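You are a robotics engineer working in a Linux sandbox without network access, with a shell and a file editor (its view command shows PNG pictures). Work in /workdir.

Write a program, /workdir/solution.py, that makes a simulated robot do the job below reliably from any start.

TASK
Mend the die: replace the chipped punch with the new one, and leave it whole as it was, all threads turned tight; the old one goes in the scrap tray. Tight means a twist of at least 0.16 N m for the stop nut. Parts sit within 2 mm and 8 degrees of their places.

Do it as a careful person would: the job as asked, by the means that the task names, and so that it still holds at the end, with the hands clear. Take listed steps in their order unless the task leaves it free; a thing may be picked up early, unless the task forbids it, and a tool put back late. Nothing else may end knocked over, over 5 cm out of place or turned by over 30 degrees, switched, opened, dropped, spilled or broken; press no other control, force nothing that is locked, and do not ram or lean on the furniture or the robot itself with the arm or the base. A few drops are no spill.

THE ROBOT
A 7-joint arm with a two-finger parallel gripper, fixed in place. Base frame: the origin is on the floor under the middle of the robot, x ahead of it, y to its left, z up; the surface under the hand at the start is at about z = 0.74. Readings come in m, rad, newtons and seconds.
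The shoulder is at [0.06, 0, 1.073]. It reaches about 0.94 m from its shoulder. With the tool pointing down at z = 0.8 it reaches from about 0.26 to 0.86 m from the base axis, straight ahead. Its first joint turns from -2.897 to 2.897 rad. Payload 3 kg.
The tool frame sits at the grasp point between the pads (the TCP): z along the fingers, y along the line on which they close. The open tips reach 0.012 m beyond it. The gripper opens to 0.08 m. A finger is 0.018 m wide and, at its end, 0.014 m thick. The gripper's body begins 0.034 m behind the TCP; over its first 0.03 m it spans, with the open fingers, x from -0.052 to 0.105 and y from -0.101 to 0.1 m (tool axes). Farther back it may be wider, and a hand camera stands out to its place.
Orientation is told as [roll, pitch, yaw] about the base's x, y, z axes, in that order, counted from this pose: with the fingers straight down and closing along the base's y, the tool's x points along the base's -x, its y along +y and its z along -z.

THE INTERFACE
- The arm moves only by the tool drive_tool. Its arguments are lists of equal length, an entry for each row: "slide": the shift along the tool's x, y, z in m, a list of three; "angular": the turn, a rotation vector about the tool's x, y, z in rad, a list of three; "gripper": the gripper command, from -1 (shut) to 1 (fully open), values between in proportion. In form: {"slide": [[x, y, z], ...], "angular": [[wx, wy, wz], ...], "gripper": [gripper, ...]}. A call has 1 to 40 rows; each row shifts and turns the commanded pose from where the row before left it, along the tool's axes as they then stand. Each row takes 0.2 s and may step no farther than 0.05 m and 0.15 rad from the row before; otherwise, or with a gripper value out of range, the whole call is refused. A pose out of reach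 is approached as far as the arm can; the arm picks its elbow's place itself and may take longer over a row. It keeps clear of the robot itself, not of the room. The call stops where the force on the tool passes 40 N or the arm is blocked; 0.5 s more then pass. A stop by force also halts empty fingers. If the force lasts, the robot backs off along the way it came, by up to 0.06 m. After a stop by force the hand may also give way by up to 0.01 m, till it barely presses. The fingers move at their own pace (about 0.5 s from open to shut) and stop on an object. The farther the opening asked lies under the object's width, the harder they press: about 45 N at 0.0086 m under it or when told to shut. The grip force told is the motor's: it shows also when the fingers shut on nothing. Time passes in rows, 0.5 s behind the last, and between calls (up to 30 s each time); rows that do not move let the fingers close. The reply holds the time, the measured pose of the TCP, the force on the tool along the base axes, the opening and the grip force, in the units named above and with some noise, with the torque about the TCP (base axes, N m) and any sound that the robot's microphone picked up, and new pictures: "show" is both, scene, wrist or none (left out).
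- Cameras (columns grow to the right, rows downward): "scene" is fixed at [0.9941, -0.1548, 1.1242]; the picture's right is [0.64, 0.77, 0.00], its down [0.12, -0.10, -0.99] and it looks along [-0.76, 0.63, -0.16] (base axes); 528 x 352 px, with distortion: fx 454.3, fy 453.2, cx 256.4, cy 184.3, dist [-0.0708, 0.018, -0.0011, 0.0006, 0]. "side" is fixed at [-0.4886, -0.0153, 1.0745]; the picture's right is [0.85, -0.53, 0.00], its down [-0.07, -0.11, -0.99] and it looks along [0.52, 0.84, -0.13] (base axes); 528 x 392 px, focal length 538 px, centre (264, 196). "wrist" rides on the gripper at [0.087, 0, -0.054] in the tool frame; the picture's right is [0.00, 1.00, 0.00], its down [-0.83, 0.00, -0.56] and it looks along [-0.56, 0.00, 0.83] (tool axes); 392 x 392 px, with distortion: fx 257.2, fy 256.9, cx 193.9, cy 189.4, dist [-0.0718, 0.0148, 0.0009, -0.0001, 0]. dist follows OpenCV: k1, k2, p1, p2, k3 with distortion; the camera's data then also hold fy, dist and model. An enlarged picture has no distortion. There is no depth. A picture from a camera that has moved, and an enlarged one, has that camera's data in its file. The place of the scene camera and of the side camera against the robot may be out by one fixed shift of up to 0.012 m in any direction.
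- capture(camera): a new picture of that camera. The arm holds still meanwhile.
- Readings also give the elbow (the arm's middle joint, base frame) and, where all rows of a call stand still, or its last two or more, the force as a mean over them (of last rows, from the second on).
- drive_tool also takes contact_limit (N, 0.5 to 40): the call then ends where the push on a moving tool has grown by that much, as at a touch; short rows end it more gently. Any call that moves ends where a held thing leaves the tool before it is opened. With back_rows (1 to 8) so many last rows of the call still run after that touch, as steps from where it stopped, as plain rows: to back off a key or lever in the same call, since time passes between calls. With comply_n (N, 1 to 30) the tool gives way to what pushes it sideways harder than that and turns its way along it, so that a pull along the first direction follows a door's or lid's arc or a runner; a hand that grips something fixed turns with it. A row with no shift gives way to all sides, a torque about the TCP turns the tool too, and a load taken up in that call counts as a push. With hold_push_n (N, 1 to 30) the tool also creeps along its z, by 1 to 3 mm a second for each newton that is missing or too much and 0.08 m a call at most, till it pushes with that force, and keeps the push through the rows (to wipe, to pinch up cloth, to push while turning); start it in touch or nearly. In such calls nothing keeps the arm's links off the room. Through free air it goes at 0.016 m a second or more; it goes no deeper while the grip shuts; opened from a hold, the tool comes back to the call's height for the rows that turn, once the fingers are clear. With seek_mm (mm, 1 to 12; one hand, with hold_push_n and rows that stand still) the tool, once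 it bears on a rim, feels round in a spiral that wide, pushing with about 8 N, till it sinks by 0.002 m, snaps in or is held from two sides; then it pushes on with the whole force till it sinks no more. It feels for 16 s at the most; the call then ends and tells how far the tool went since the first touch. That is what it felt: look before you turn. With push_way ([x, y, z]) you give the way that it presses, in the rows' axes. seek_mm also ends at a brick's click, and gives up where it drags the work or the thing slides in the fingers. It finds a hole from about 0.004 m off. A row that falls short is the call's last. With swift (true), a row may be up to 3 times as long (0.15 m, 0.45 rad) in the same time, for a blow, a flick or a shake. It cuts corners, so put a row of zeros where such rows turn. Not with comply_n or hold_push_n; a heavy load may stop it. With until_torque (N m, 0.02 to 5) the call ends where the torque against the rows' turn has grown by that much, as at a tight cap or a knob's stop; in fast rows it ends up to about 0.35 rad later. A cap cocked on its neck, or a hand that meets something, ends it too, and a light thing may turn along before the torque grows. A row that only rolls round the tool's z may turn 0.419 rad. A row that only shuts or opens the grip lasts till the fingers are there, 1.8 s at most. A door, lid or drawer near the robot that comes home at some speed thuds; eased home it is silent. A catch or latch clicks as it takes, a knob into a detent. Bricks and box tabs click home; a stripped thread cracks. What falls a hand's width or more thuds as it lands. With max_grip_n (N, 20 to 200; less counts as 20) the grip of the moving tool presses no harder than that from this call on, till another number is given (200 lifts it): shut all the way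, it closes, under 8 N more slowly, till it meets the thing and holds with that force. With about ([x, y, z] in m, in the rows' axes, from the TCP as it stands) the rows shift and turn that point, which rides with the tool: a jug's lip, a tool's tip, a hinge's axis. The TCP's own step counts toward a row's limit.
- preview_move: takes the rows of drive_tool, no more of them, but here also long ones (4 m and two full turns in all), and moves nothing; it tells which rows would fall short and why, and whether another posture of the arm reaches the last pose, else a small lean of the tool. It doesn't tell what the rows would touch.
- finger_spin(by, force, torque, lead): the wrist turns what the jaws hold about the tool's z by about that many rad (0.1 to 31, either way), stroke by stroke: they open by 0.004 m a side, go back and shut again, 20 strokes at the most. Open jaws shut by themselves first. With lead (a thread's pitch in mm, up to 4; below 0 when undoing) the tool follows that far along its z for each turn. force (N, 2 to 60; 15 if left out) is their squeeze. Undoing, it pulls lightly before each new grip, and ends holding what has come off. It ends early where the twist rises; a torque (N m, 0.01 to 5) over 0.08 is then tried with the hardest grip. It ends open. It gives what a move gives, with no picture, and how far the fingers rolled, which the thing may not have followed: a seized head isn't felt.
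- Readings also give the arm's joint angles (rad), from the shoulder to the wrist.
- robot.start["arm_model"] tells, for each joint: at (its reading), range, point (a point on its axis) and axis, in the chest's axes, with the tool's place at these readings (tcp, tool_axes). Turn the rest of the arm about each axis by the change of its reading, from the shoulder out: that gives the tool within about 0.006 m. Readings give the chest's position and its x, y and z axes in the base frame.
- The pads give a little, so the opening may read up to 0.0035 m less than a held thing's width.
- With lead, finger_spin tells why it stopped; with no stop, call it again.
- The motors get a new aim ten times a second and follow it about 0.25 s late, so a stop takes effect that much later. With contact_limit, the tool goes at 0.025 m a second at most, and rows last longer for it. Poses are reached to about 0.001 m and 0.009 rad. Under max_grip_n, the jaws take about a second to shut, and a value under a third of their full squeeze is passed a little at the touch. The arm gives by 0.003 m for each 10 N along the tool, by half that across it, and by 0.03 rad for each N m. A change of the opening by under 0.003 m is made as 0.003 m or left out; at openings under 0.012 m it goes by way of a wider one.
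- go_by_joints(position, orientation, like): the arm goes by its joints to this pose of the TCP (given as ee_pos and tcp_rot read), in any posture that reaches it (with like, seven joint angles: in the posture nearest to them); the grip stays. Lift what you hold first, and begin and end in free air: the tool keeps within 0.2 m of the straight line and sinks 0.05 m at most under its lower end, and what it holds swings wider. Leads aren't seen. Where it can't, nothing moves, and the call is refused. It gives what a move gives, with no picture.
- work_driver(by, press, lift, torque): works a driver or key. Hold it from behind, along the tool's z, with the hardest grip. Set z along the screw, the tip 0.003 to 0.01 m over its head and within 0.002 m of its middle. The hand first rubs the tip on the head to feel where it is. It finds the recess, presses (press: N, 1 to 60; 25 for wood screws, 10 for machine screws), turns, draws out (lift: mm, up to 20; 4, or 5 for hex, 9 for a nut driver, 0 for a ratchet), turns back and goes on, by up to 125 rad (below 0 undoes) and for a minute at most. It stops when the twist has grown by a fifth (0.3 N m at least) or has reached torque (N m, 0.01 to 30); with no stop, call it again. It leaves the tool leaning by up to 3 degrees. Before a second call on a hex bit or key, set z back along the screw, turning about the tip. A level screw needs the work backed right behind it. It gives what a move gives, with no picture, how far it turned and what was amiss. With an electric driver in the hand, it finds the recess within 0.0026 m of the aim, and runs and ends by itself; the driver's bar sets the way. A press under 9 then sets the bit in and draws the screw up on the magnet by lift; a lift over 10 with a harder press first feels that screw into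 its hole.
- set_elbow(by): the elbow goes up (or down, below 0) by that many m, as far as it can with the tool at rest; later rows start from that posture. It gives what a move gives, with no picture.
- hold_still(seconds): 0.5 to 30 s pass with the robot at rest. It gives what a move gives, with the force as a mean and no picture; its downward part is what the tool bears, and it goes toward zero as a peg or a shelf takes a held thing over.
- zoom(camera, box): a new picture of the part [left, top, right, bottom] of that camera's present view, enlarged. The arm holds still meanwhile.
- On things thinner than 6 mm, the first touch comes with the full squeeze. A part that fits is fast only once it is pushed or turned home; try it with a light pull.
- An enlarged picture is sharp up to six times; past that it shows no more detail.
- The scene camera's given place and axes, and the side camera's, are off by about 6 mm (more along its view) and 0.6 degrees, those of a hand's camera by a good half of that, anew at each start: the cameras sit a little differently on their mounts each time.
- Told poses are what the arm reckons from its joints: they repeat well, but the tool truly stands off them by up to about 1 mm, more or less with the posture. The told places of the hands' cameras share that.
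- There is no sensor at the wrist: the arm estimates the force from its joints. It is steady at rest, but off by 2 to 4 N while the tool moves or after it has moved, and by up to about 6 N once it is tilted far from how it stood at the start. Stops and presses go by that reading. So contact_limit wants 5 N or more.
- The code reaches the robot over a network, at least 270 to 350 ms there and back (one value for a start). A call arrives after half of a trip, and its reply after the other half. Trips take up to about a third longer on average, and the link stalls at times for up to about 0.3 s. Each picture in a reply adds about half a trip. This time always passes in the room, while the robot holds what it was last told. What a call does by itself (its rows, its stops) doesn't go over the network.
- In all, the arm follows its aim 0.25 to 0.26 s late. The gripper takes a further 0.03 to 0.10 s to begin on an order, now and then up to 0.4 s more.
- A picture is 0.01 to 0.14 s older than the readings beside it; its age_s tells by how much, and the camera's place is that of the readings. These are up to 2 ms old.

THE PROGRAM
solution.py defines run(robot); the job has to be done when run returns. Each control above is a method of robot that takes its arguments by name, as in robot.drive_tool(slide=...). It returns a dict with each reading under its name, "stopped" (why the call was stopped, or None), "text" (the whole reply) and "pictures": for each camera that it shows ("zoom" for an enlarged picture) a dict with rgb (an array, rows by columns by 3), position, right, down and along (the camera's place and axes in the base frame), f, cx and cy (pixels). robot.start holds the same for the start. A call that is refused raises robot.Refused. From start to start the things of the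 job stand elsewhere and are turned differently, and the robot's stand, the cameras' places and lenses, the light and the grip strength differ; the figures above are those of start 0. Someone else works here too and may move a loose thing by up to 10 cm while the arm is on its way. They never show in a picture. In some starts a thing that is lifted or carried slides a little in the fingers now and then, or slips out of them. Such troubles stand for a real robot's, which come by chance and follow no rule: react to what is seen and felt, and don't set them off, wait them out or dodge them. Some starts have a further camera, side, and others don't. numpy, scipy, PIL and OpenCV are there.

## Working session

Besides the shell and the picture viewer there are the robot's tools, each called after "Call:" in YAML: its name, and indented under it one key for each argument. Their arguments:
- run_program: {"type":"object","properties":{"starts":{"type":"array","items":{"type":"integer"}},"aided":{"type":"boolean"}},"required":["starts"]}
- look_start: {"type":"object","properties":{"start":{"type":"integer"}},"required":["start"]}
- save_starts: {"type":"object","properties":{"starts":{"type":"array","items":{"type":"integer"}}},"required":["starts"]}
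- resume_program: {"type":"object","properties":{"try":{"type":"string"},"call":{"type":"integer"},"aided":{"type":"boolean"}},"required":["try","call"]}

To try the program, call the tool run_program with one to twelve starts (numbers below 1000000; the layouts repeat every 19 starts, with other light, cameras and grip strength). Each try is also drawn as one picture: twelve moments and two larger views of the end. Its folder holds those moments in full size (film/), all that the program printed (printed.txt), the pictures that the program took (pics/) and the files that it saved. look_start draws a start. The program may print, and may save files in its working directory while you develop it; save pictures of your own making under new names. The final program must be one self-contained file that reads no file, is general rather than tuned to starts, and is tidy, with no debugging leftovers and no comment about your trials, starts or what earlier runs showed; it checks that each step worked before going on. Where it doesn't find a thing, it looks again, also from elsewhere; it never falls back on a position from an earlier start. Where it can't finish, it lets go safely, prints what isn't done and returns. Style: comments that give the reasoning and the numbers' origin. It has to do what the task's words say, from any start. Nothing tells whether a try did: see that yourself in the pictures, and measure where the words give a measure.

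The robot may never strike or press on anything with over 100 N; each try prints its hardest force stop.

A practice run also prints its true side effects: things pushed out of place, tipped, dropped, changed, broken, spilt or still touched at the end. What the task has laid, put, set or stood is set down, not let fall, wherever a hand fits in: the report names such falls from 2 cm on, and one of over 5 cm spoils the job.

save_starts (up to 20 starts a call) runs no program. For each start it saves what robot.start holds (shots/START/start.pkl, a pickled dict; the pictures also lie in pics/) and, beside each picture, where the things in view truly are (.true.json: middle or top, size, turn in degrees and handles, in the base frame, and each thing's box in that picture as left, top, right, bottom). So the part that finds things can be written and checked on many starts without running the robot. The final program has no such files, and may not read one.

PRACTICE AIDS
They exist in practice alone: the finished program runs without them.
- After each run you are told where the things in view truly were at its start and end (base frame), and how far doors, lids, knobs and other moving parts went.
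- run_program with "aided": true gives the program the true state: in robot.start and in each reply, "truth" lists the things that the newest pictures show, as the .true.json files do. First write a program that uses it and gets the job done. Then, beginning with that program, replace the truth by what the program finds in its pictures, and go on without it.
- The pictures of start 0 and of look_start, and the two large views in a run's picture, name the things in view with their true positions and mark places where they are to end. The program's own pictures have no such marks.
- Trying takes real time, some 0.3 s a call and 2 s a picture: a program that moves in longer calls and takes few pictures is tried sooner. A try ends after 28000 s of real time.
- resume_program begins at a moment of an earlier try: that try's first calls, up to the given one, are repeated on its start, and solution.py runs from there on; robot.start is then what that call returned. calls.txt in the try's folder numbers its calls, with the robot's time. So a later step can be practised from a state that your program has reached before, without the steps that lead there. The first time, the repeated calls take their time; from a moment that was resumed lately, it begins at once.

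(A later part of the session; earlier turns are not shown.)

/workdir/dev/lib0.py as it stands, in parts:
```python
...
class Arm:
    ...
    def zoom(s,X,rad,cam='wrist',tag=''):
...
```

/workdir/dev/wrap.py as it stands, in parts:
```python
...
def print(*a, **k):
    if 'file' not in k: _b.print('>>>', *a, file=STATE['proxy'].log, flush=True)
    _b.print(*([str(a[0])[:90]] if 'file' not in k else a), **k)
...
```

View /workdir/pics/ends.png

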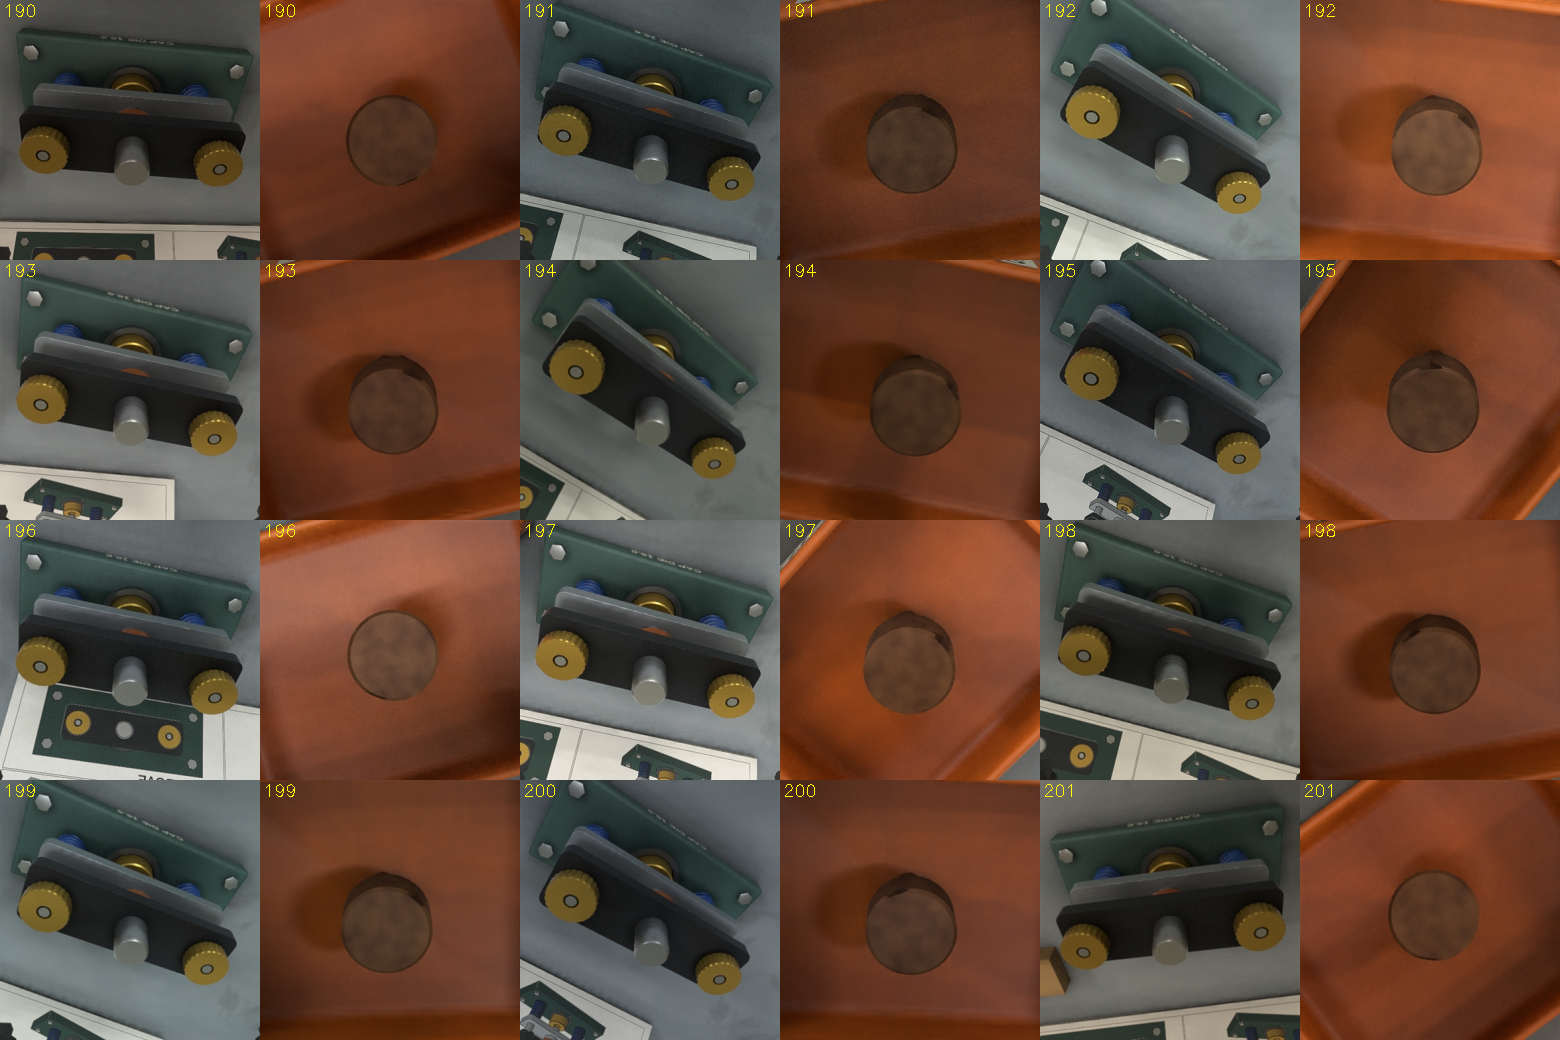

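View /workdir/runs/025_start198/film.png

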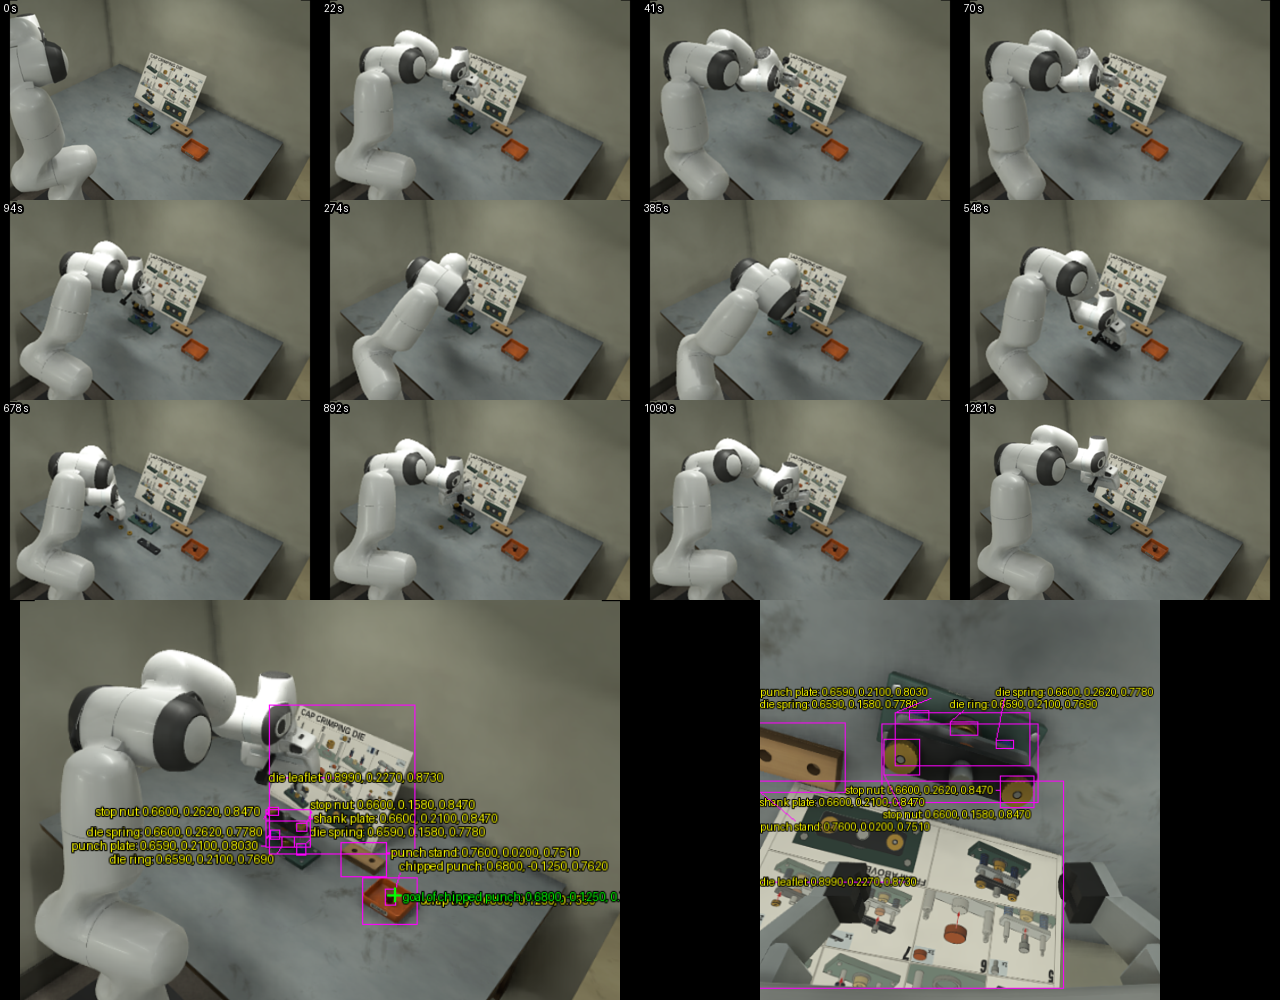

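Call:
run_program:
  starts: [202,203,204,205,206,207,208,213,216,225,226,228]

```text
start 202: the program ran to its end; ended at 1292 s after 379 calls; force stops 0; side effects: none; picture: runs/026_start202/film.png
truly, at the start (base frame, m): die ring middle [0.65, -0.495, 0.769], turned -135.0 degrees; die spring middle [0.687, -0.458, 0.778], turned -135.0 degrees; die spring middle [0.613, -0.532, 0.778], turned -135.0 degrees; punch plate middle [0.65, -0.495, 0.803], turned -135.0 degrees; punch middle [0.551, -0.507, 0.758], turned 6.0 degrees; backing pad middle [0.65, -0.495, 0.824], turned -135.0 degrees; shank plate middle [0.65, -0.495, 0.847], turned -135.0 degrees; stop nut middle [0.687, -0.458, 0.847], turned -135.0 degrees; stop nut middle [0.613, -0.532, 0.847], turned -135.0 degrees; chipped punch middle [0.65, -0.495, 0.804], turned -135.0 degrees; die scrap top [0.427, -0.746, 0.744], turned -135.0 degrees
truly, at the end (base frame, m): die ring middle [0.65, -0.495, 0.769], turned -135.0 degrees; die spring middle [0.687, -0.458, 0.778], turned -135.0 degrees; die spring middle [0.613, -0.532, 0.778], turned -135.0 degrees; punch plate middle [0.65, -0.495, 0.803], turned -135.0 degrees; punch middle [0.65, -0.495, 0.804], turned 21.0 degrees; backing pad middle [0.65, -0.495, 0.824], turned -125.0 degrees; shank plate middle [0.65, -0.495, 0.847], turned -135.0 degrees; stop nut middle [0.687, -0.458, 0.847], turned 38.0 degrees; stop nut middle [0.613, -0.532, 0.847], turned -137.0 degrees; chipped punch middle [0.421, -0.742, 0.762], turned -124.0 degrees; die scrap top [0.427, -0.746, 0.744], turned -135.0 degrees; punch stand middle [0.586, -0.7, 0.751], turned -135.0 degrees; die leaflet middle [0.858, -0.677, 0.873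], turned -134.0 degrees; scrap tray middle [0.427, -0.746, 0.755], turned -135.0 degrees
The left nut is tight: it holds 0.25 N m.
The right nut is tight: it holds 0.31 N m.
The die is mended.

start 203: the program ran to its end; ended at 1261 s after 379 calls; force stops 0; side effects: none; picture: runs/026_start203/film.png
truly, at the start (base frame, m): die ring middle [0.659, 0.11, 0.769], turned -90.0 degrees; die spring middle [0.659, 0.162, 0.778], turned -90.0 degrees; die spring middle [0.659, 0.058, 0.778], turned -90.0 degrees; punch plate middle [0.66, 0.11, 0.803], turned -90.0 degrees; punch middle [0.748, 0.253, 0.758], turned -1.0 degrees; backing pad middle [0.66, 0.11, 0.824], turned -90.0 degrees; shank plate middle [0.66, 0.11, 0.847], turned -90.0 degrees; stop nut middle [0.66, 0.162, 0.847], turned -90.0 degrees; stop nut middle [0.66, 0.058, 0.847], turned -90.0 degrees; chipped punch middle [0.66, 0.11, 0.804], turned -90.0 degrees; die scrap top [0.679, -0.225, 0.744], turned -90.0 degrees
truly, at the end (base frame, m): die ring middle [0.659, 0.11, 0.769], turned -90.0 degrees; die spring middle [0.66, 0.162, 0.778], turned -90.0 degrees; die spring middle [0.66, 0.058, 0.778], turned -90.0 degrees; punch plate middle [0.66, 0.11, 0.803], turned -90.0 degrees; punch middle [0.66, 0.11, 0.804], turned 29.0 degrees; backing pad middle [0.66, 0.11, 0.824], turned -90.0 degrees; shank plate middle [0.66, 0.11, 0.847], turned -90.0 degrees; stop nut middle [0.659, 0.162, 0.847], turned 84.0 degrees; stop nut middle [0.659, 0.058, 0.847], turned 90.0 degrees; chipped punch middle [0.68, -0.224, 0.762], turned -65.0 degrees; die scrap top [0.68, -0.225, 0.744], turned -90.0 degrees; punch stand middle [0.76, -0.08, 0.751], turned -90.0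 degrees; die leaflet middle [0.945, 0.14, 0.873], turned -92.0 degrees; scrap tray middle [0.68, -0.225, 0.755], turned -90.0 degrees
The left nut is tight: it holds 0.26 N m.
The right nut is tight: it holds 0.23 N m.
The die is mended.

start 204: the program ran to its end; ended at 1241 s after 379 calls; force stops 0; side effects: none; picture: runs/026_start204/film.png
truly, at the start (base frame, m): die ring middle [0.759, 0.11, 0.769], turned -90.0 degrees; die spring middle [0.759, 0.162, 0.778], turned -90.0 degrees; die spring middle [0.759, 0.058, 0.778], turned -90.0 degrees; punch plate middle [0.76, 0.11, 0.803], turned -90.0 degrees; punch middle [0.698, 0.193, 0.758], turned -56.0 degrees; backing pad middle [0.76, 0.11, 0.824], turned -90.0 degrees; shank plate middle [0.76, 0.11, 0.847], turned -90.0 degrees; stop nut middle [0.76, 0.162, 0.847], turned -90.0 degrees; stop nut middle [0.76, 0.058, 0.847], turned -90.0 degrees; chipped punch middle [0.76, 0.11, 0.804], turned -90.0 degrees; die scrap top [0.779, -0.225, 0.744], turned -90.0 degrees
truly, at the end (base frame, m): die ring middle [0.759, 0.11, 0.769], turned -90.0 degrees; die spring middle [0.76, 0.162, 0.778], turned -90.0 degrees; die spring middle [0.76, 0.058, 0.778], turned -90.0 degrees; punch plate middle [0.759, 0.11, 0.803], turned -90.0 degrees; punch middle [0.76, 0.11, 0.804], turned -11.0 degrees; backing pad middle [0.76, 0.111, 0.824], turned -90.0 degrees; shank plate middle [0.76, 0.11, 0.847], turned -90.0 degrees; stop nut middle [0.76, 0.162, 0.847], turned 89.0 degrees; stop nut middle [0.76, 0.058, 0.847], turned 95.0 degrees; chipped punch middle [0.779, -0.224, 0.762], turned -126.0 degrees; die scrap top [0.78, -0.225, 0.744], turned -90.0 degrees;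 die leaflet middle [0.949, 0.219, 0.873], turned -83.0 degrees; punch stand middle [0.86, -0.08, 0.751], turned -90.0 degrees; scrap tray middle [0.78, -0.225, 0.755], turned -90.0 degrees
The left nut is tight: it holds 0.31 N m.
The right nut is tight: it holds 0.23 N m.
The die is mended.

start 205: the program ran to its end; ended at 1395 s after 402 calls; force stops 0; side effects: none; picture: runs/026_start205/film.png
truly, at the start (base frame, m): die ring middle [0.389, 0.686, 0.769], turned -45.0 degrees; die spring middle [0.352, 0.722, 0.778], turned -45.0 degrees; die spring middle [0.425, 0.649, 0.778], turned -45.0 degrees; punch plate middle [0.389, 0.686, 0.803], turned -45.0 degrees; punch middle [0.5, 0.516, 0.758], turned -155.0 degrees; backing pad middle [0.389, 0.686, 0.824], turned -45.0 degrees; shank plate middle [0.389, 0.686, 0.847], turned -45.0 degrees; stop nut middle [0.352, 0.722, 0.847], turned -45.0 degrees; stop nut middle [0.425, 0.649, 0.847], turned -45.0 degrees; chipped punch middle [0.389, 0.686, 0.804], turned -45.0 degrees; die scrap top [0.64, 0.463, 0.744], turned -45.0 degrees
truly, at the end (base frame, m): die ring middle [0.389, 0.686, 0.769], turned -45.0 degrees; die spring middle [0.352, 0.722, 0.778], turned -45.0 degrees; die spring middle [0.425, 0.649, 0.778], turned -45.0 degrees; punch plate middle [0.388, 0.686, 0.803], turned -45.0 degrees; punch middle [0.388, 0.686, 0.804], turned -126.0 degrees; shank plate middle [0.389, 0.686, 0.847], turned -45.0 degrees; stop nut middle [0.352, 0.722, 0.847], turned -71.0 degrees; stop nut middle [0.425, 0.649, 0.847], turned 99.0 degrees; chipped punch middle [0.644, 0.458, 0.762], turned -13.0 degrees; die scrap top [0.643, 0.459, 0.744], turned -44.0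 degrees; die leaflet middle [0.469, 0.915, 0.873], turned -42.0 degrees; punch stand middle [0.594, 0.622, 0.751], turned -45.0 degrees; scrap tray middle [0.643, 0.459, 0.755], turned -44.0 degrees
chipped punch: stopped in row 11: the held thing left the tool; the commanded pose is now the measured one
The left nut is tight: it holds 0.28 N m.
The right nut is tight: it holds 0.27 N m.
The die is mended.

start 206: the program ran to its end; ended at 1404 s after 432 calls; force stops 0; side effects: none; picture: runs/026_start206/film.png
truly, at the start (base frame, m): die ring middle [0.759, 0.31, 0.769], turned -90.0 degrees; die spring middle [0.759, 0.362, 0.778], turned -90.0 degrees; die spring middle [0.759, 0.258, 0.778], turned -90.0 degrees; punch plate middle [0.76, 0.31, 0.803], turned -90.0 degrees; punch middle [0.856, 0.149, 0.758], turned 103.0 degrees; backing pad middle [0.76, 0.31, 0.824], turned -90.0 degrees; shank plate middle [0.76, 0.31, 0.847], turned -90.0 degrees; stop nut middle [0.76, 0.362, 0.847], turned -90.0 degrees; stop nut middle [0.76, 0.258, 0.847], turned -90.0 degrees; chipped punch middle [0.76, 0.31, 0.804], turned -90.0 degrees; die scrap top [0.779, -0.025, 0.744], turned -90.0 degrees
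truly, at the end (base frame, m): die ring middle [0.759, 0.31, 0.769], turned -90.0 degrees; die spring middle [0.76, 0.362, 0.778], turned -90.0 degrees; die spring middle [0.76, 0.258, 0.778], turned -90.0 degrees; punch plate middle [0.76, 0.31, 0.803], turned -90.0 degrees; punch middle [0.76, 0.31, 0.804], turned 73.0 degrees; backing pad middle [0.76, 0.31, 0.824], turned -90.0 degrees; shank plate middle [0.76, 0.31, 0.847], turned -90.0 degrees; stop nut middle [0.759, 0.362, 0.847], turned -90.0 degrees; stop nut middle [0.76, 0.258, 0.847], turned 89.0 degrees; chipped punch middle [0.779, -0.025, 0.762], turned -122.0 degrees; die scrap top [0.78, -0.025, 0.744], turned -90.0 degrees; punch stand middle [0.83, 0.176, 0.751], turned -111.0 degrees; die leaflet middle [1.043, 0.308, 0.873], turned -88.0 degrees; scrap tray middle [0.78, -0.025, 0.755], turned -90.0 degrees
left nut: it is not where it should be
The left nut is tight: it holds 0.24 N m.
The right nut is tight: it holds 0.27 N m.
The die is mended.

start 207: the program ran to its end; ended at 1504 s after 428 calls; force stops 0; side effects: none; picture: runs/026_start207/film.png
truly, at the start (base frame, m): die ring middle [0.759, 0.31, 0.769], turned -90.0 degrees; die spring middle [0.759, 0.362, 0.778], turned -90.0 degrees; die spring middle [0.759, 0.258, 0.778], turned -90.0 degrees; punch plate middle [0.76, 0.31, 0.803], turned -90.0 degrees; punch middle [0.841, 0.271, 0.758], turned 65.0 degrees; backing pad middle [0.76, 0.31, 0.824], turned -90.0 degrees; shank plate middle [0.76, 0.31, 0.847], turned -90.0 degrees; stop nut middle [0.76, 0.362, 0.847], turned -90.0 degrees; stop nut middle [0.76, 0.258, 0.847], turned -90.0 degrees; die scrap top [0.779, -0.025, 0.744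], turned -90.0 degrees
truly, at the end (base frame, m): die ring middle [0.759, 0.31, 0.769], turned -90.0 degrees; die spring middle [0.76, 0.362, 0.778], turned -90.0 degrees; die spring middle [0.76, 0.258, 0.778], turned -90.0 degrees; punch plate middle [0.76, 0.31, 0.803], turned -90.0 degrees; punch middle [0.76, 0.31, 0.804], turned -100.0 degrees; backing pad middle [0.76, 0.31, 0.824], turned -90.0 degrees; shank plate middle [0.76, 0.31, 0.847], turned -90.0 degrees; stop nut middle [0.759, 0.362, 0.847], turned -121.0 degrees; stop nut middle [0.759, 0.258, 0.847], turned -118.0 degrees; chipped punch middle [0.78, -0.025, 0.762], turned -62.0 degrees; die scrap top [0.78, -0.025, 0.744], turned -90.0 degrees; punch stand middle [0.86, 0.12, 0.751], turned -90.0 degrees; die leaflet middle [1.011, 0.415, 0.873], turned -84.0 degrees; scrap tray middle [0.78, -0.025, 0.755], turned -90.0 degrees
The left nut is tight: it holds 0.21 N m.
The right nut is tight: it holds 0.36 N m.
The die is mended.

start 208: the program ran to its end; ended at 1640 s after 446 calls; force stops 0; side effects: none; picture: runs/026_start208/film.png
truly, at the start (base frame, m): die ring middle [0.659, 0.31, 0.769], turned -90.0 degrees; die spring middle [0.659, 0.362, 0.778], turned -90.0 degrees; die spring middle [0.659, 0.258, 0.778], turned -90.0 degrees; punch plate middle [0.66, 0.31, 0.803], turned -90.0 degrees; punch middle [0.75, 0.336, 0.758], turned 156.0 degrees; backing pad middle [0.66, 0.31, 0.824], turned -90.0 degrees; shank plate middle [0.66, 0.31, 0.847], turned -90.0 degrees; stop nut middle [0.659, 0.362, 0.847], turned -90.0 degrees; stop nut middle [0.659, 0.258, 0.847], turned -90.0 degrees; chipped punch middle [0.66, 0.31, 0.804],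 turned -90.0 degrees; die scrap top [0.679, -0.025, 0.744], turned -90.0 degrees; scrap tray middle [0.679, -0.025, 0.755], turned -90.0 degrees
truly, at the end (base frame, m): die ring middle [0.659, 0.31, 0.769], turned -90.0 degrees; die spring middle [0.66, 0.362, 0.778], turned -90.0 degrees; die spring middle [0.66, 0.258, 0.778], turned -90.0 degrees; punch plate middle [0.66, 0.31, 0.803], turned -90.0 degrees; punch middle [0.66, 0.31, 0.804], turned 112.0 degrees; backing pad middle [0.66, 0.311, 0.824], turned -90.0 degrees; shank plate middle [0.66, 0.31, 0.847], turned -90.0 degrees; stop nut middle [0.659, 0.362, 0.847], turned 88.0 degrees; stop nut middle [0.659, 0.258, 0.847], turned 14.0 degrees; chipped punch middle [0.68, -0.026, 0.762], turned -123.0 degrees; die leaflet middle [0.909, 0.364, 0.873], turned -89.0 degrees; punch stand middle [0.76, 0.12, 0.751], turned -90.0 degrees; scrap tray middle [0.68, -0.025, 0.755], turned -90.0 degrees
right nut: stopped in row 8: the held thing left the tool; the commanded pose is now the measured one
right nut: stopped in row 8: the held thing left the tool; the commanded pose is now the measured one
left nut: it is not where it should be
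The left nut is tight: it holds 0.31 N m.
The right nut is tight: it holds 0.24 N m.
The die is mended.

start 213: the program ran to its end; ended at 1392 s after 427 calls; force stops 0; side effects: none; picture: runs/026_start213/film.png
truly, at the start (base frame, m): die ring middle [0.609, 0.46, 0.769], turned -90.0 degrees; die spring middle [0.609, 0.512, 0.778], turned -90.0 degrees; die spring middle [0.609, 0.408, 0.778], turned -90.0 degrees; punch plate middle [0.61, 0.46, 0.803], turned -90.0 degrees; punch middle [0.724, 0.26, 0.751], turned -76.0 degrees; backing pad middle [0.61, 0.46, 0.824], turned -90.0 degrees; shank plate middle [0.61, 0.46, 0.847], turned -90.0 degrees; stop nut middle [0.609, 0.512, 0.847], turned -90.0 degrees; stop nut middle [0.609, 0.408, 0.847], turned -90.0 degrees; chipped punch middle [0.61, 0.46, 0.804], turned -90.0 degrees; die scrap top [0.629, 0.125, 0.744], turned -90.0 degrees; scrap tray middle [0.629, 0.125, 0.755], turned -90.0 degrees; punch stand middle [0.66, 0.263, 0.751], turned -75.0 degrees
truly, at the end (base frame, m): die ring middle [0.609, 0.46, 0.769], turned -90.0 degrees; die spring middle [0.61, 0.512, 0.778], turned -90.0 degrees; die spring middle [0.61, 0.408, 0.778], turned -90.0 degrees; punch plate middle [0.61, 0.46, 0.803], turned -90.0 degrees; punch middle [0.609, 0.46, 0.804], turned -179.0 degrees; backing pad middle [0.61, 0.461, 0.824], turned -29.0 degrees; shank plate middle [0.61, 0.46, 0.847], turned -90.0 degrees; stop nut middle [0.609, 0.512, 0.847], turned 87.0 degrees; stop nut middle [0.609, 0.408, 0.847], turned 77.0 degrees; chipped punch middle [0.631, 0.125, 0.762], turned -63.0 degrees; die scrap top [0.63, 0.125, 0.744], turned -90.0 degrees; punch stand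 middle [0.66, 0.263, 0.751], turned -75.0 degrees; die leaflet middle [0.886, 0.501, 0.873], turned -94.0 degrees; scrap tray middle [0.63, 0.125, 0.755], turned -90.0 degrees
The left nut is tight: it holds 0.29 N m.
The right nut is tight: it holds 0.29 N m.
The die is mended.

start 216: the program ran to its end; ended at 1296 s after 396 calls; force stops 0; side effects: none; picture: runs/026_start216/film.png
truly, at the start (base frame, m): die ring middle [0.759, 0.21, 0.769], turned -90.0 degrees; die spring middle [0.759, 0.262, 0.778], turned -90.0 degrees; die spring middle [0.759, 0.158, 0.778], turned -90.0 degrees; punch plate middle [0.76, 0.21, 0.803], turned -90.0 degrees; punch middle [0.86, 0.252, 0.758], turned 110.0 degrees; backing pad middle [0.76, 0.21, 0.824], turned -90.0 degrees; shank plate middle [0.76, 0.21, 0.847], turned -90.0 degrees; stop nut middle [0.76, 0.262, 0.847], turned -90.0 degrees; stop nut middle [0.76, 0.158, 0.847], turned -90.0 degrees; chipped punch middle [0.76, 0.21, 0.804], turned -90.0 degrees; die scrap top [0.735, 0.039, 0.744], turned -39.0 degrees
truly, at the end (base frame, m): die ring middle [0.759, 0.21, 0.769], turned -90.0 degrees; die spring middle [0.76, 0.262, 0.778], turned -90.0 degrees; die spring middle [0.76, 0.158, 0.778], turned -90.0 degrees; punch plate middle [0.76, 0.21, 0.803], turned -90.0 degrees; punch middle [0.76, 0.21, 0.804], turned -54.0 degrees; backing pad middle [0.76, 0.21, 0.824], turned -30.0 degrees; shank plate middle [0.76, 0.21, 0.847], turned -90.0 degrees; stop nut middle [0.759, 0.262, 0.847], turned 87.0 degrees; stop nut middle [0.759, 0.158, 0.847], turned 88.0 degrees; chipped punch middle [0.734, 0.041, 0.762], turned -56.0 degrees; die scrap top [0.735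, 0.039, 0.744], turned -39.0 degrees; scrap tray middle [0.735, 0.039, 0.755], turned -39.0 degrees; die leaflet middle [1.011, 0.177, 0.873], turned -90.0 degrees; punch stand middle [0.86, 0.02, 0.751], turned -90.0 degrees
The left nut is tight: it holds 0.45 N m.
The right nut is tight: it holds 0.30 N m.
The die is mended.

start 225: the program ran to its end; ended at 1457 s after 422 calls; force stops 0; side effects: none; picture: runs/026_start225/film.png
truly, at the start (base frame, m): die ring middle [0.759, 0.31, 0.769], turned -90.0 degrees; die spring middle [0.759, 0.362, 0.778], turned -90.0 degrees; die spring middle [0.759, 0.258, 0.778], turned -90.0 degrees; punch plate middle [0.76, 0.31, 0.803], turned -90.0 degrees; punch middle [0.856, 0.149, 0.758], turned 103.0 degrees; backing pad middle [0.76, 0.31, 0.824], turned -90.0 degrees; shank plate middle [0.76, 0.31, 0.847], turned -90.0 degrees; stop nut middle [0.76, 0.362, 0.847], turned -90.0 degrees; stop nut middle [0.76, 0.258, 0.847], turned -90.0 degrees; chipped punch middle [0.76, 0.31, 0.804], turned -90.0 degrees; die scrap top [0.779, -0.025, 0.744], turned -90.0 degrees
truly, at the end (base frame, m): die ring middle [0.759, 0.31, 0.769], turned -90.0 degrees; die spring middle [0.76, 0.362, 0.778], turned -90.0 degrees; die spring middle [0.76, 0.258, 0.778], turned -90.0 degrees; punch plate middle [0.76, 0.31, 0.803], turned -90.0 degrees; punch middle [0.76, 0.31, 0.804], turned 73.0 degrees; backing pad middle [0.76, 0.311, 0.824], turned -22.0 degrees; shank plate middle [0.76, 0.31, 0.847], turned -90.0 degrees; stop nut middle [0.76, 0.362, 0.847], turned -129.0 degrees; stop nut middle [0.759, 0.258, 0.847], turned -93.0 degrees; chipped punch middle [0.779, -0.025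, 0.762], turned -62.0 degrees; die scrap top [0.78, -0.025, 0.744], turned -90.0 degrees; punch stand middle [0.83, 0.176, 0.751], turned -111.0 degrees; die leaflet middle [1.043, 0.308, 0.873], turned -88.0 degrees; scrap tray middle [0.78, -0.025, 0.755], turned -90.0 degrees
The left nut is tight: it holds 0.33 N m.
The right nut is tight: it holds 0.18 N m.
The die is mended.

start 226: the program ran to its end; ended at 1400 s after 403 calls; force stops 0; side effects: none; picture: runs/026_start226/film.png
truly, at the start (base frame, m): die ring middle [0.759, 0.31, 0.769], turned -90.0 degrees; die spring middle [0.759, 0.362, 0.778], turned -90.0 degrees; die spring middle [0.759, 0.258, 0.778], turned -90.0 degrees; punch plate middle [0.759, 0.31, 0.803], turned -90.0 degrees; punch middle [0.841, 0.272, 0.758], turned 65.0 degrees; backing pad middle [0.759, 0.31, 0.824], turned -90.0 degrees; shank plate middle [0.759, 0.31, 0.847], turned -90.0 degrees; stop nut middle [0.759, 0.362, 0.847], turned -90.0 degrees; stop nut middle [0.759, 0.258, 0.847], turned -90.0 degrees; chipped punch middle [0.759, 0.31, 0.804], turned -90.0 degrees; die scrap top [0.78, -0.025, 0.744], turned -90.0 degrees
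truly, at the end (base frame, m): die ring middle [0.759, 0.31, 0.769], turned -90.0 degrees; die spring middle [0.759, 0.362, 0.778], turned -90.0 degrees; die spring middle [0.759, 0.258, 0.778], turned -90.0 degrees; punch plate middle [0.759, 0.311, 0.803], turned -90.0 degrees; punch middle [0.76, 0.311, 0.804], turned 4.0 degrees; backing pad middle [0.76, 0.311, 0.824], turned -90.0 degrees; shank plate middle [0.76, 0.31, 0.847], turned -90.0 degrees; stop nut middle [0.759, 0.362, 0.847], turned -116.0 degrees; stop nut middle [0.759, 0.258, 0.847], turned -92.0 degrees; chipped punch middle [0.78, -0.024, 0.762], turned -122.0 degrees; die scrap top [0.78, -0.025, 0.744], turned -90.0 degrees; punch stand middle [0.859, 0.12, 0.751], turned -90.0 degrees; die leaflet middle [1.011, 0.416, 0.873], turned -84.0 degrees; scrap tray middle [0.78, -0.025, 0.755], turned -90.0 degrees
The left nut is tight: it holds 0.30 N m.
The right nut is tight: it holds 0.31 N m.
The die is mended.

start 228: the program ran to its end; ended at 1515 s after 441 calls; force stops 0; side effects: none; picture: runs/026_start228/film.png
truly, at the start (base frame, m): die ring middle [-0.01, 0.759, 0.769], turned 0.0 degrees; die spring middle [-0.062, 0.759, 0.778], turned 0.0 degrees; die spring middle [0.042, 0.759, 0.778], turned 0.0 degrees; punch plate middle [-0.01, 0.76, 0.803], turned 0.0 degrees; punch middle [0.135, 0.714, 0.758], turned -125.0 degrees; backing pad middle [-0.01, 0.76, 0.824], turned 0.0 degrees; shank plate middle [-0.01, 0.76, 0.847], turned 0.0 degrees; stop nut middle [-0.062, 0.76, 0.847], turned 0.0 degrees; stop nut middle [0.042, 0.76, 0.847], turned 0.0 degrees; chipped punch middle [-0.01, 0.76, 0.804], turned 0.0 degrees; die scrap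 top [0.325, 0.779, 0.744], turned 0.0 degrees
truly, at the end (base frame, m): die ring middle [-0.01, 0.759, 0.769], turned 0.0 degrees; die spring middle [-0.062, 0.76, 0.778], turned 0.0 degrees; die spring middle [0.042, 0.76, 0.778], turned 0.0 degrees; punch plate middle [-0.01, 0.759, 0.803], turned 0.0 degrees; punch middle [-0.01, 0.76, 0.804], turned -154.0 degrees; backing pad middle [-0.01, 0.76, 0.824], turned -7.0 degrees; shank plate middle [-0.01, 0.76, 0.847], turned 0.0 degrees; stop nut middle [-0.062, 0.76, 0.847], turned -176.0 degrees; stop nut middle [0.042, 0.76, 0.847], turned -18.0 degrees; chipped punch middle [0.334, 0.77, 0.756], turned 7.0 degrees; die scrap top [0.325, 0.78, 0.744], turned 0.0 degrees; die leaflet middle [-0.081, 1.024, 0.873], turned 4.0 degrees; punch stand middle [0.186, 0.873, 0.751], turned -13.0 degrees; scrap tray middle [0.325, 0.78, 0.755], turned 0.0 degrees
chipped punch: stopped in row 7: the held thing left the tool; the commanded pose is now the measured one
chipped punch: it is not where it should be
The left nut is tight: it holds 0.38 N m.
The right nut is tight: it holds 0.35 N m.
The die is mended.
```

```bash
cd /workdir && cat runs/026_start228/printed.txt | head; cat > dev/seq.py <<'EOF'
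import sys,glob,cv2,numpy as np
d,a,b=sys.argv[1],int(sys.argv[2]),int(sys.argv[3]); ims=[]
for p in sorted(glob.glob(d+'/pics/*zoom.png'),key=lambda p:int(p.split('/')[-1].split('_')[0])):
    n=int(p.split('/')[-1].split('_')[0])
    if a<=n<=b:
        im=cv2.resize(cv2.imread(p),(260,260),interpolation=cv2.INTER_AREA); cv2.putText(im,str(n),(3,16),0,0.55,(0,255,255),1); ims.append(im)
while len(ims)%6: ims.append(ims[0]*0)
cv2.imwrite(sys.argv[4],np.vstack([np.hstack(ims[i:i+6]) for i in range(0,len(ims),6)])); print(len(ims))
EOF
for s in 228 205; do grep -c . runs/026_start$s/calls.txt; grep -n finger_spin runs/026_start$s/calls.txt | tr '\n' ' '; ls runs/026_start$s/pics | grep zoom.png | cut -d_ -f1 | tr '\n' ' '; echo; done
```

```text
chipped punch: stopped in row 7: the held thing left the tool; the commanded pose is now the measured one
chipped punch: it is not where it should be
The left nut is tight: it holds 0.38 N m.
The right nut is tight: it holds 0.35 N m.
The die is mended.
441
49:49 153.0 s finger_spin 52:52 228.6 s finger_spin 55:55 261.9 s finger_spin 79:79 373.9 s finger_spin 82:82 450.1 s finger_spin 85:85 497.6 s finger_spin 323:323 1065.8 s finger_spin 326:326 1130.3 s finger_spin 329:329 1168.3 s finger_spin 385:385 1328.4 s finger_spin 388:388 1391.5 s finger_spin 391:391 1429.2 s finger_spin 005 006 011 017 023 028 033 037 044 051 056 064 068 073 076 080 082 088 093 100 104 109 112 115 117 123 128 131 134 137 139 145 150 153 156 159 161 167 172 175 178 187 193 198 204 210 214 217 220 223 225 231 238 244 254 264 269 273 277 280 284 285 290 295 298 301 305 306 312 317 320 323 327 328 333 339 342 345 349 350 355 359 363 366 404 407 410 414 415 421 425 428 432 469 473 478 479 480 481 
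402
53:53 152.5 s finger_spin 56:56 226.9 s finger_spin 59:59 282.6 s finger_spin 83:83 390.6 s finger_spin 86:86 464.7 s finger_spin 89:89 534.7 s finger_spin 284:284 959.6 s finger_spin 287:287 1021.4 s finger_spin 290:290 1058.6 s finger_spin 346:346 1213.2 s finger_spin 349:349 1274.6 s finger_spin 352:352 1311.7 s finger_spin 004 005 010 016 022 027 031 036 041 047 054 059 067 071 076 079 082 085 090 096 102 106 111 114 117 119 124 130 133 136 139 141 146 152 155 158 161 163 168 174 177 180 188 195 201 207 210 213 216 218 224 229 232 235 239 240 246 251 254 257 261 262 267 272 276 279 283 284 289 294 297 300 304 305 311 315 319 322 360 363 367 371 372 377 381 384 388 425 430 434 435 436 437 
```

```bash
cd /workdir && python dev/seq.py runs/026_start228 165 305 pics/a.png; python dev/seq.py runs/026_start205 166 225 pics/b.png
```

```text
30
18
```

View /workdir/pics/a.png

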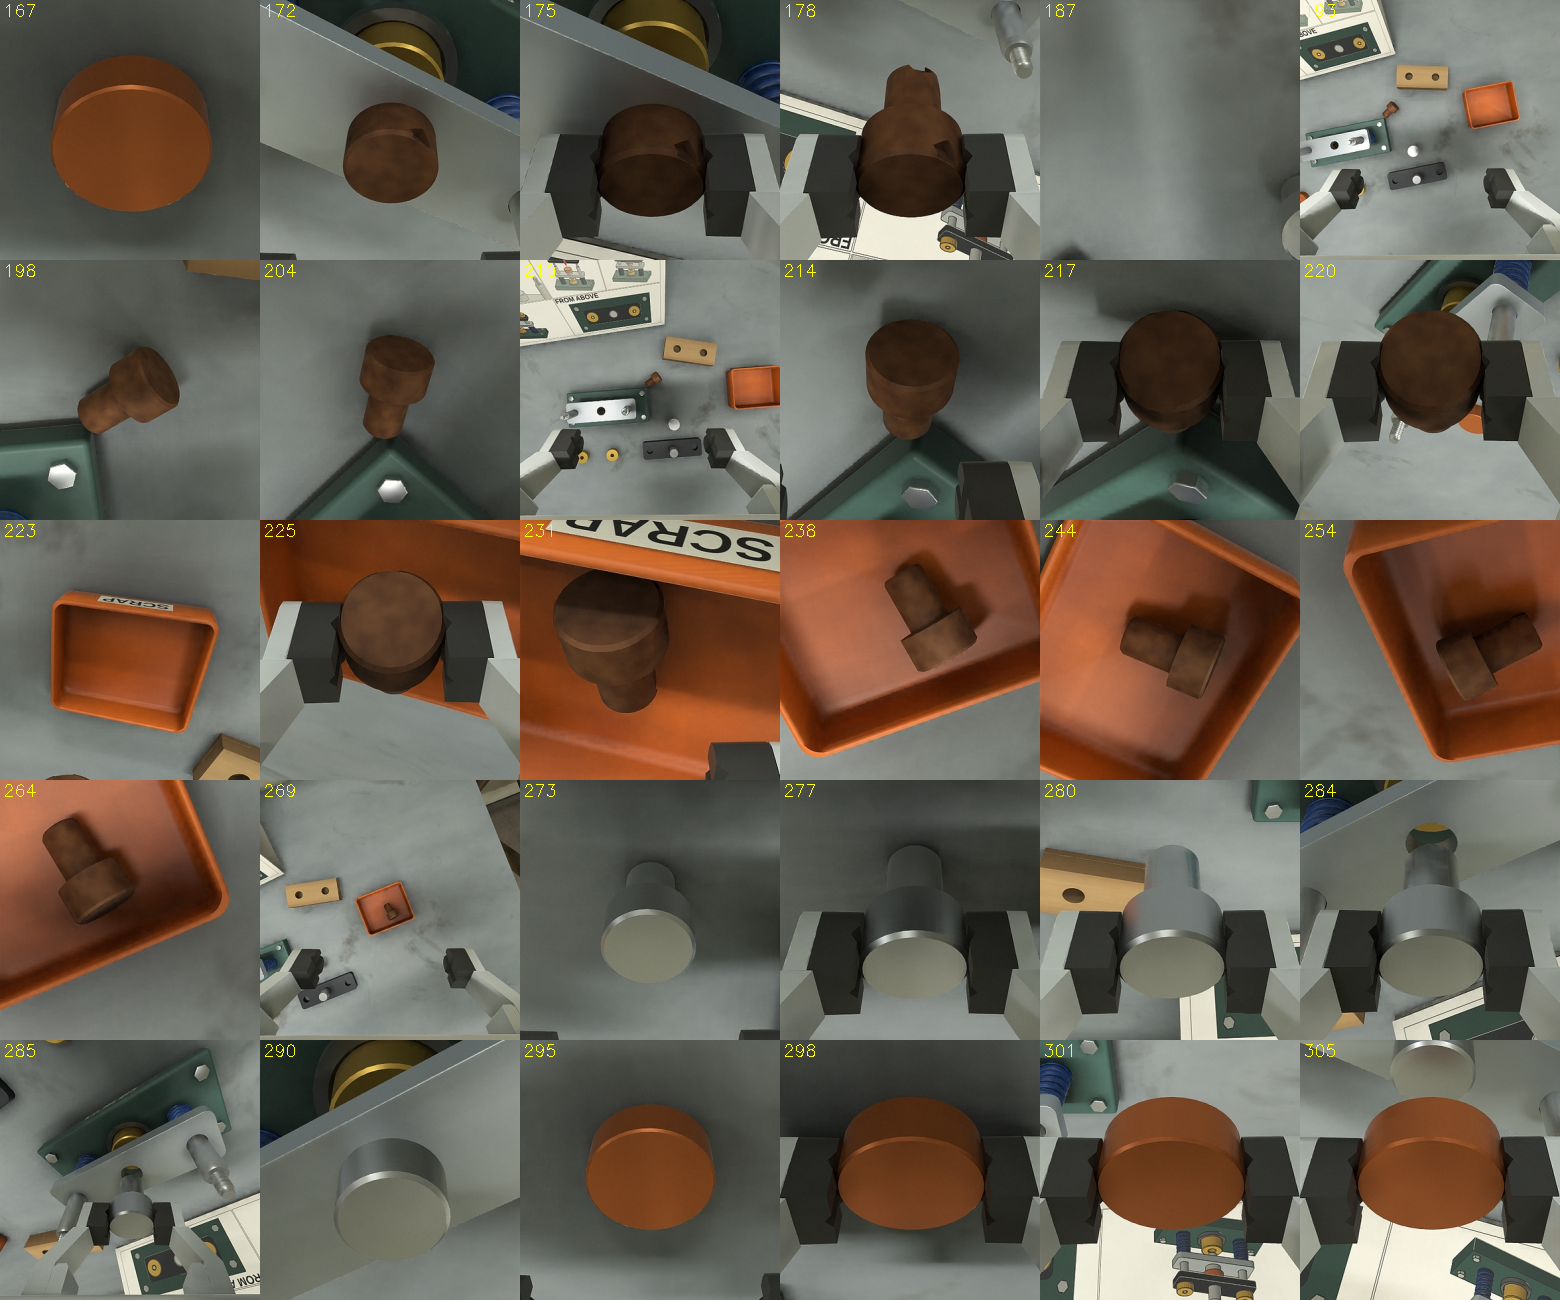

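View /workdir/pics/b.png

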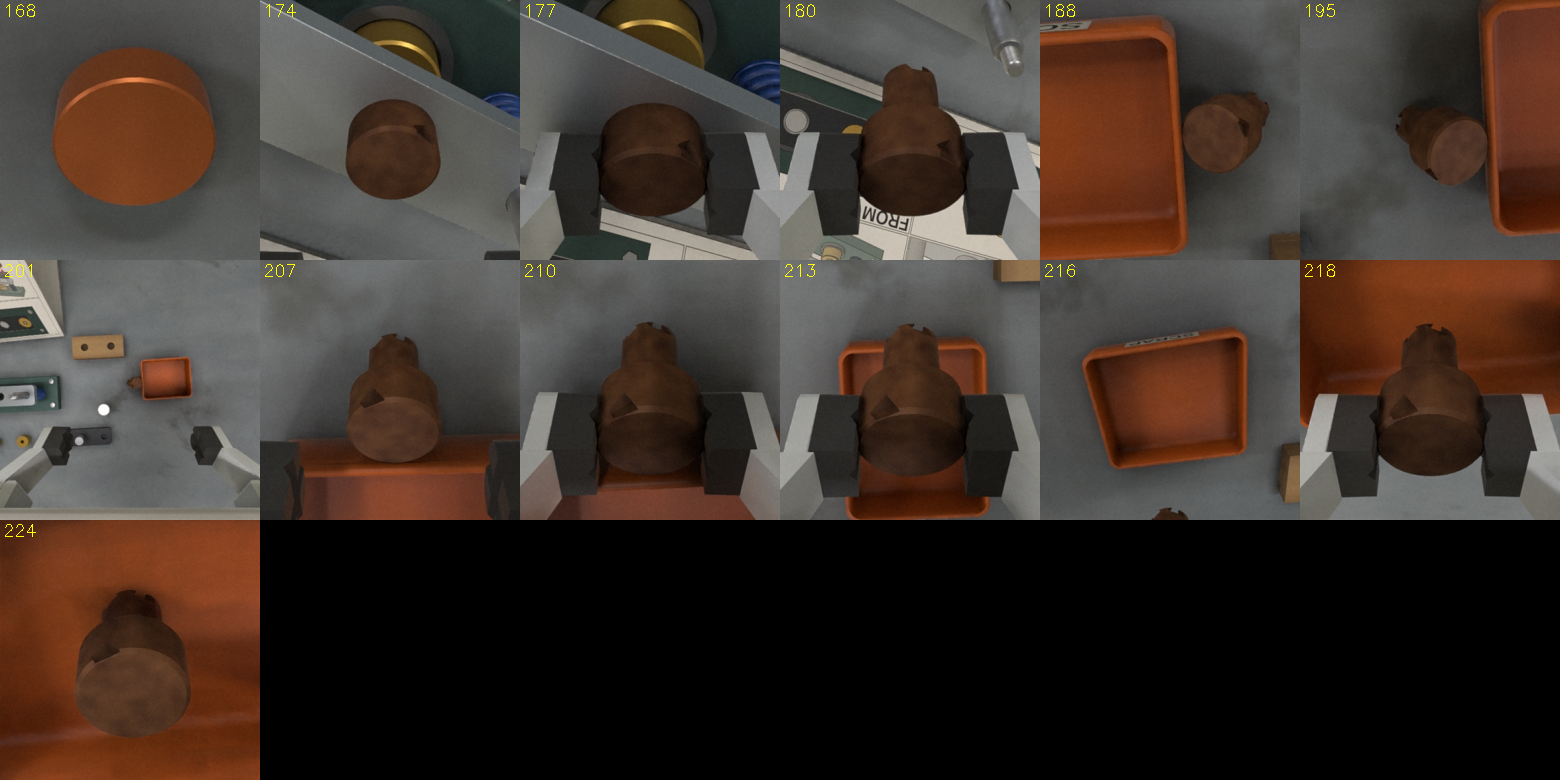

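```bash
cd /workdir && for f in $(grep -l "left the tool" runs/0{0,1}*_start*/trace.txt runs/020_start*/trace.txt 2>/dev/null); do grep -B6 "drive_tool.*left the tool" $f | grep -E "drive_tool" | tail -2 | sed -E 's/ F \[.*(stopped in row [0-9]+).*/ \1/; s/ F \[.*//' | cut -c1-150 | sed "s#^#$(echo $f | cut -d/ -f2) #"; done; grep -c "left the tool" runs/02[56]_start*/printed.txt | grep -v ":0"; python dev/seq.py runs/026_start208 75 150 pics/a.png; ls runs/025_start196/pics | grep zoom.png | cut -d_ -f1 | tr '\n' ' '
```

```text
017_start42 333 drive_tool screw_on/seat/take/grip {'max_grip_n': 40} t 972.3 [0.5003, 0.4607, 0.7524] [0.002, -0.002, 0.007]
017_start42 335 drive_tool seat/take/rise/go {} t 974.6 [0.5, 0.4613, 0.7719] [0.002, -0.002, 0.007] stopped in row 5
018_start60 276 drive_tool screw_on/seat/take/grip {'max_grip_n': 40} t 887.4 [0.5713, -0.2751, 0.753] [-0.004, -0.002, -0.784]
018_start60 278 drive_tool seat/take/rise/go {} t 889.7 [0.5716, -0.2753, 0.7722] [-0.004, -0.002, -0.784] stopped in row 5
018_start68 224 drive_tool _run_code/seat/take/grip {'max_grip_n': 40} t 714.0 [0.5493, -0.2292, 0.7658] [0.0, 0.004, 0.002]
018_start68 226 drive_tool seat/take/rise/go {} t 716.5 [0.5505, -0.2291, 0.7925] [0.002, 0.002, 0.002] stopped in row 7
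019_start92 269 drive_tool screw_on/seat/take/grip {'max_grip_n': 40} t 870.6 [0.6495, 0.3088, 0.753] [0.0, -0.002, 0.005]
019_start92 271 drive_tool seat/take/rise/go {} t 872.8 [0.649, 0.3086, 0.776] [0.0, -0.002, 0.005] stopped in row 6
019_start95 130 drive_tool park/take/rise/go {} t 545.3 [-0.0087, 0.7594, 0.8641] [0.002, 0.001, 1.047]
019_start95 131 drive_tool park/take/rise/go {} t 546.8 [-0.009, 0.7595, 0.9247] [0.002, 0.003, 1.047] stopped in row 4
020_start112 213 drive_tool carry_out/seat/take/grip {'max_grip_n': 40} t 901.9 [0.8393, 0.2705, 0.7801] [-0.002, -0.215, 0.529]
020_start112 215 drive_tool seat/take/rise/go {} t 904.6 [0.8391, 0.2709, 0.8102] [-0.002, -0.215, 0.529] stopped in row 8
020_start83 220 drive_tool carry_out/seat/take/grip {'max_grip_n': 40} t 759.6 [0.6495, 0.3494, 0.755] [-0.001, 0.0, 0.002]
020_start83 222 drive_tool seat/take/rise/go {} t 762.0 [0.6497, 0.3492, 0.7785] [0.0, -0.002, 0.0] stopped in row 6
runs/025_start196/printed.txt:1
runs/026_start205/printed.txt:1
runs/026_start208/printed.txt:2
runs/026_start228/printed.txt:1
18
004 005 010 016 022 027 032 037 044 051 056 064 068 073 076 080 082 088 093 100 104 109 112 115 117 123 128 131 134 137 139 145 150 153 161 166 169 172 175 177 183 188 191 194 197 199 205 210 213 216 220 221 227 232 235 238 242 243 249 254 257 260 264 265 270 276 279 282 286 287 292 296 300 303 342 345 348 352 353 358 362 366 369 407 411 415 416 417 418 
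```

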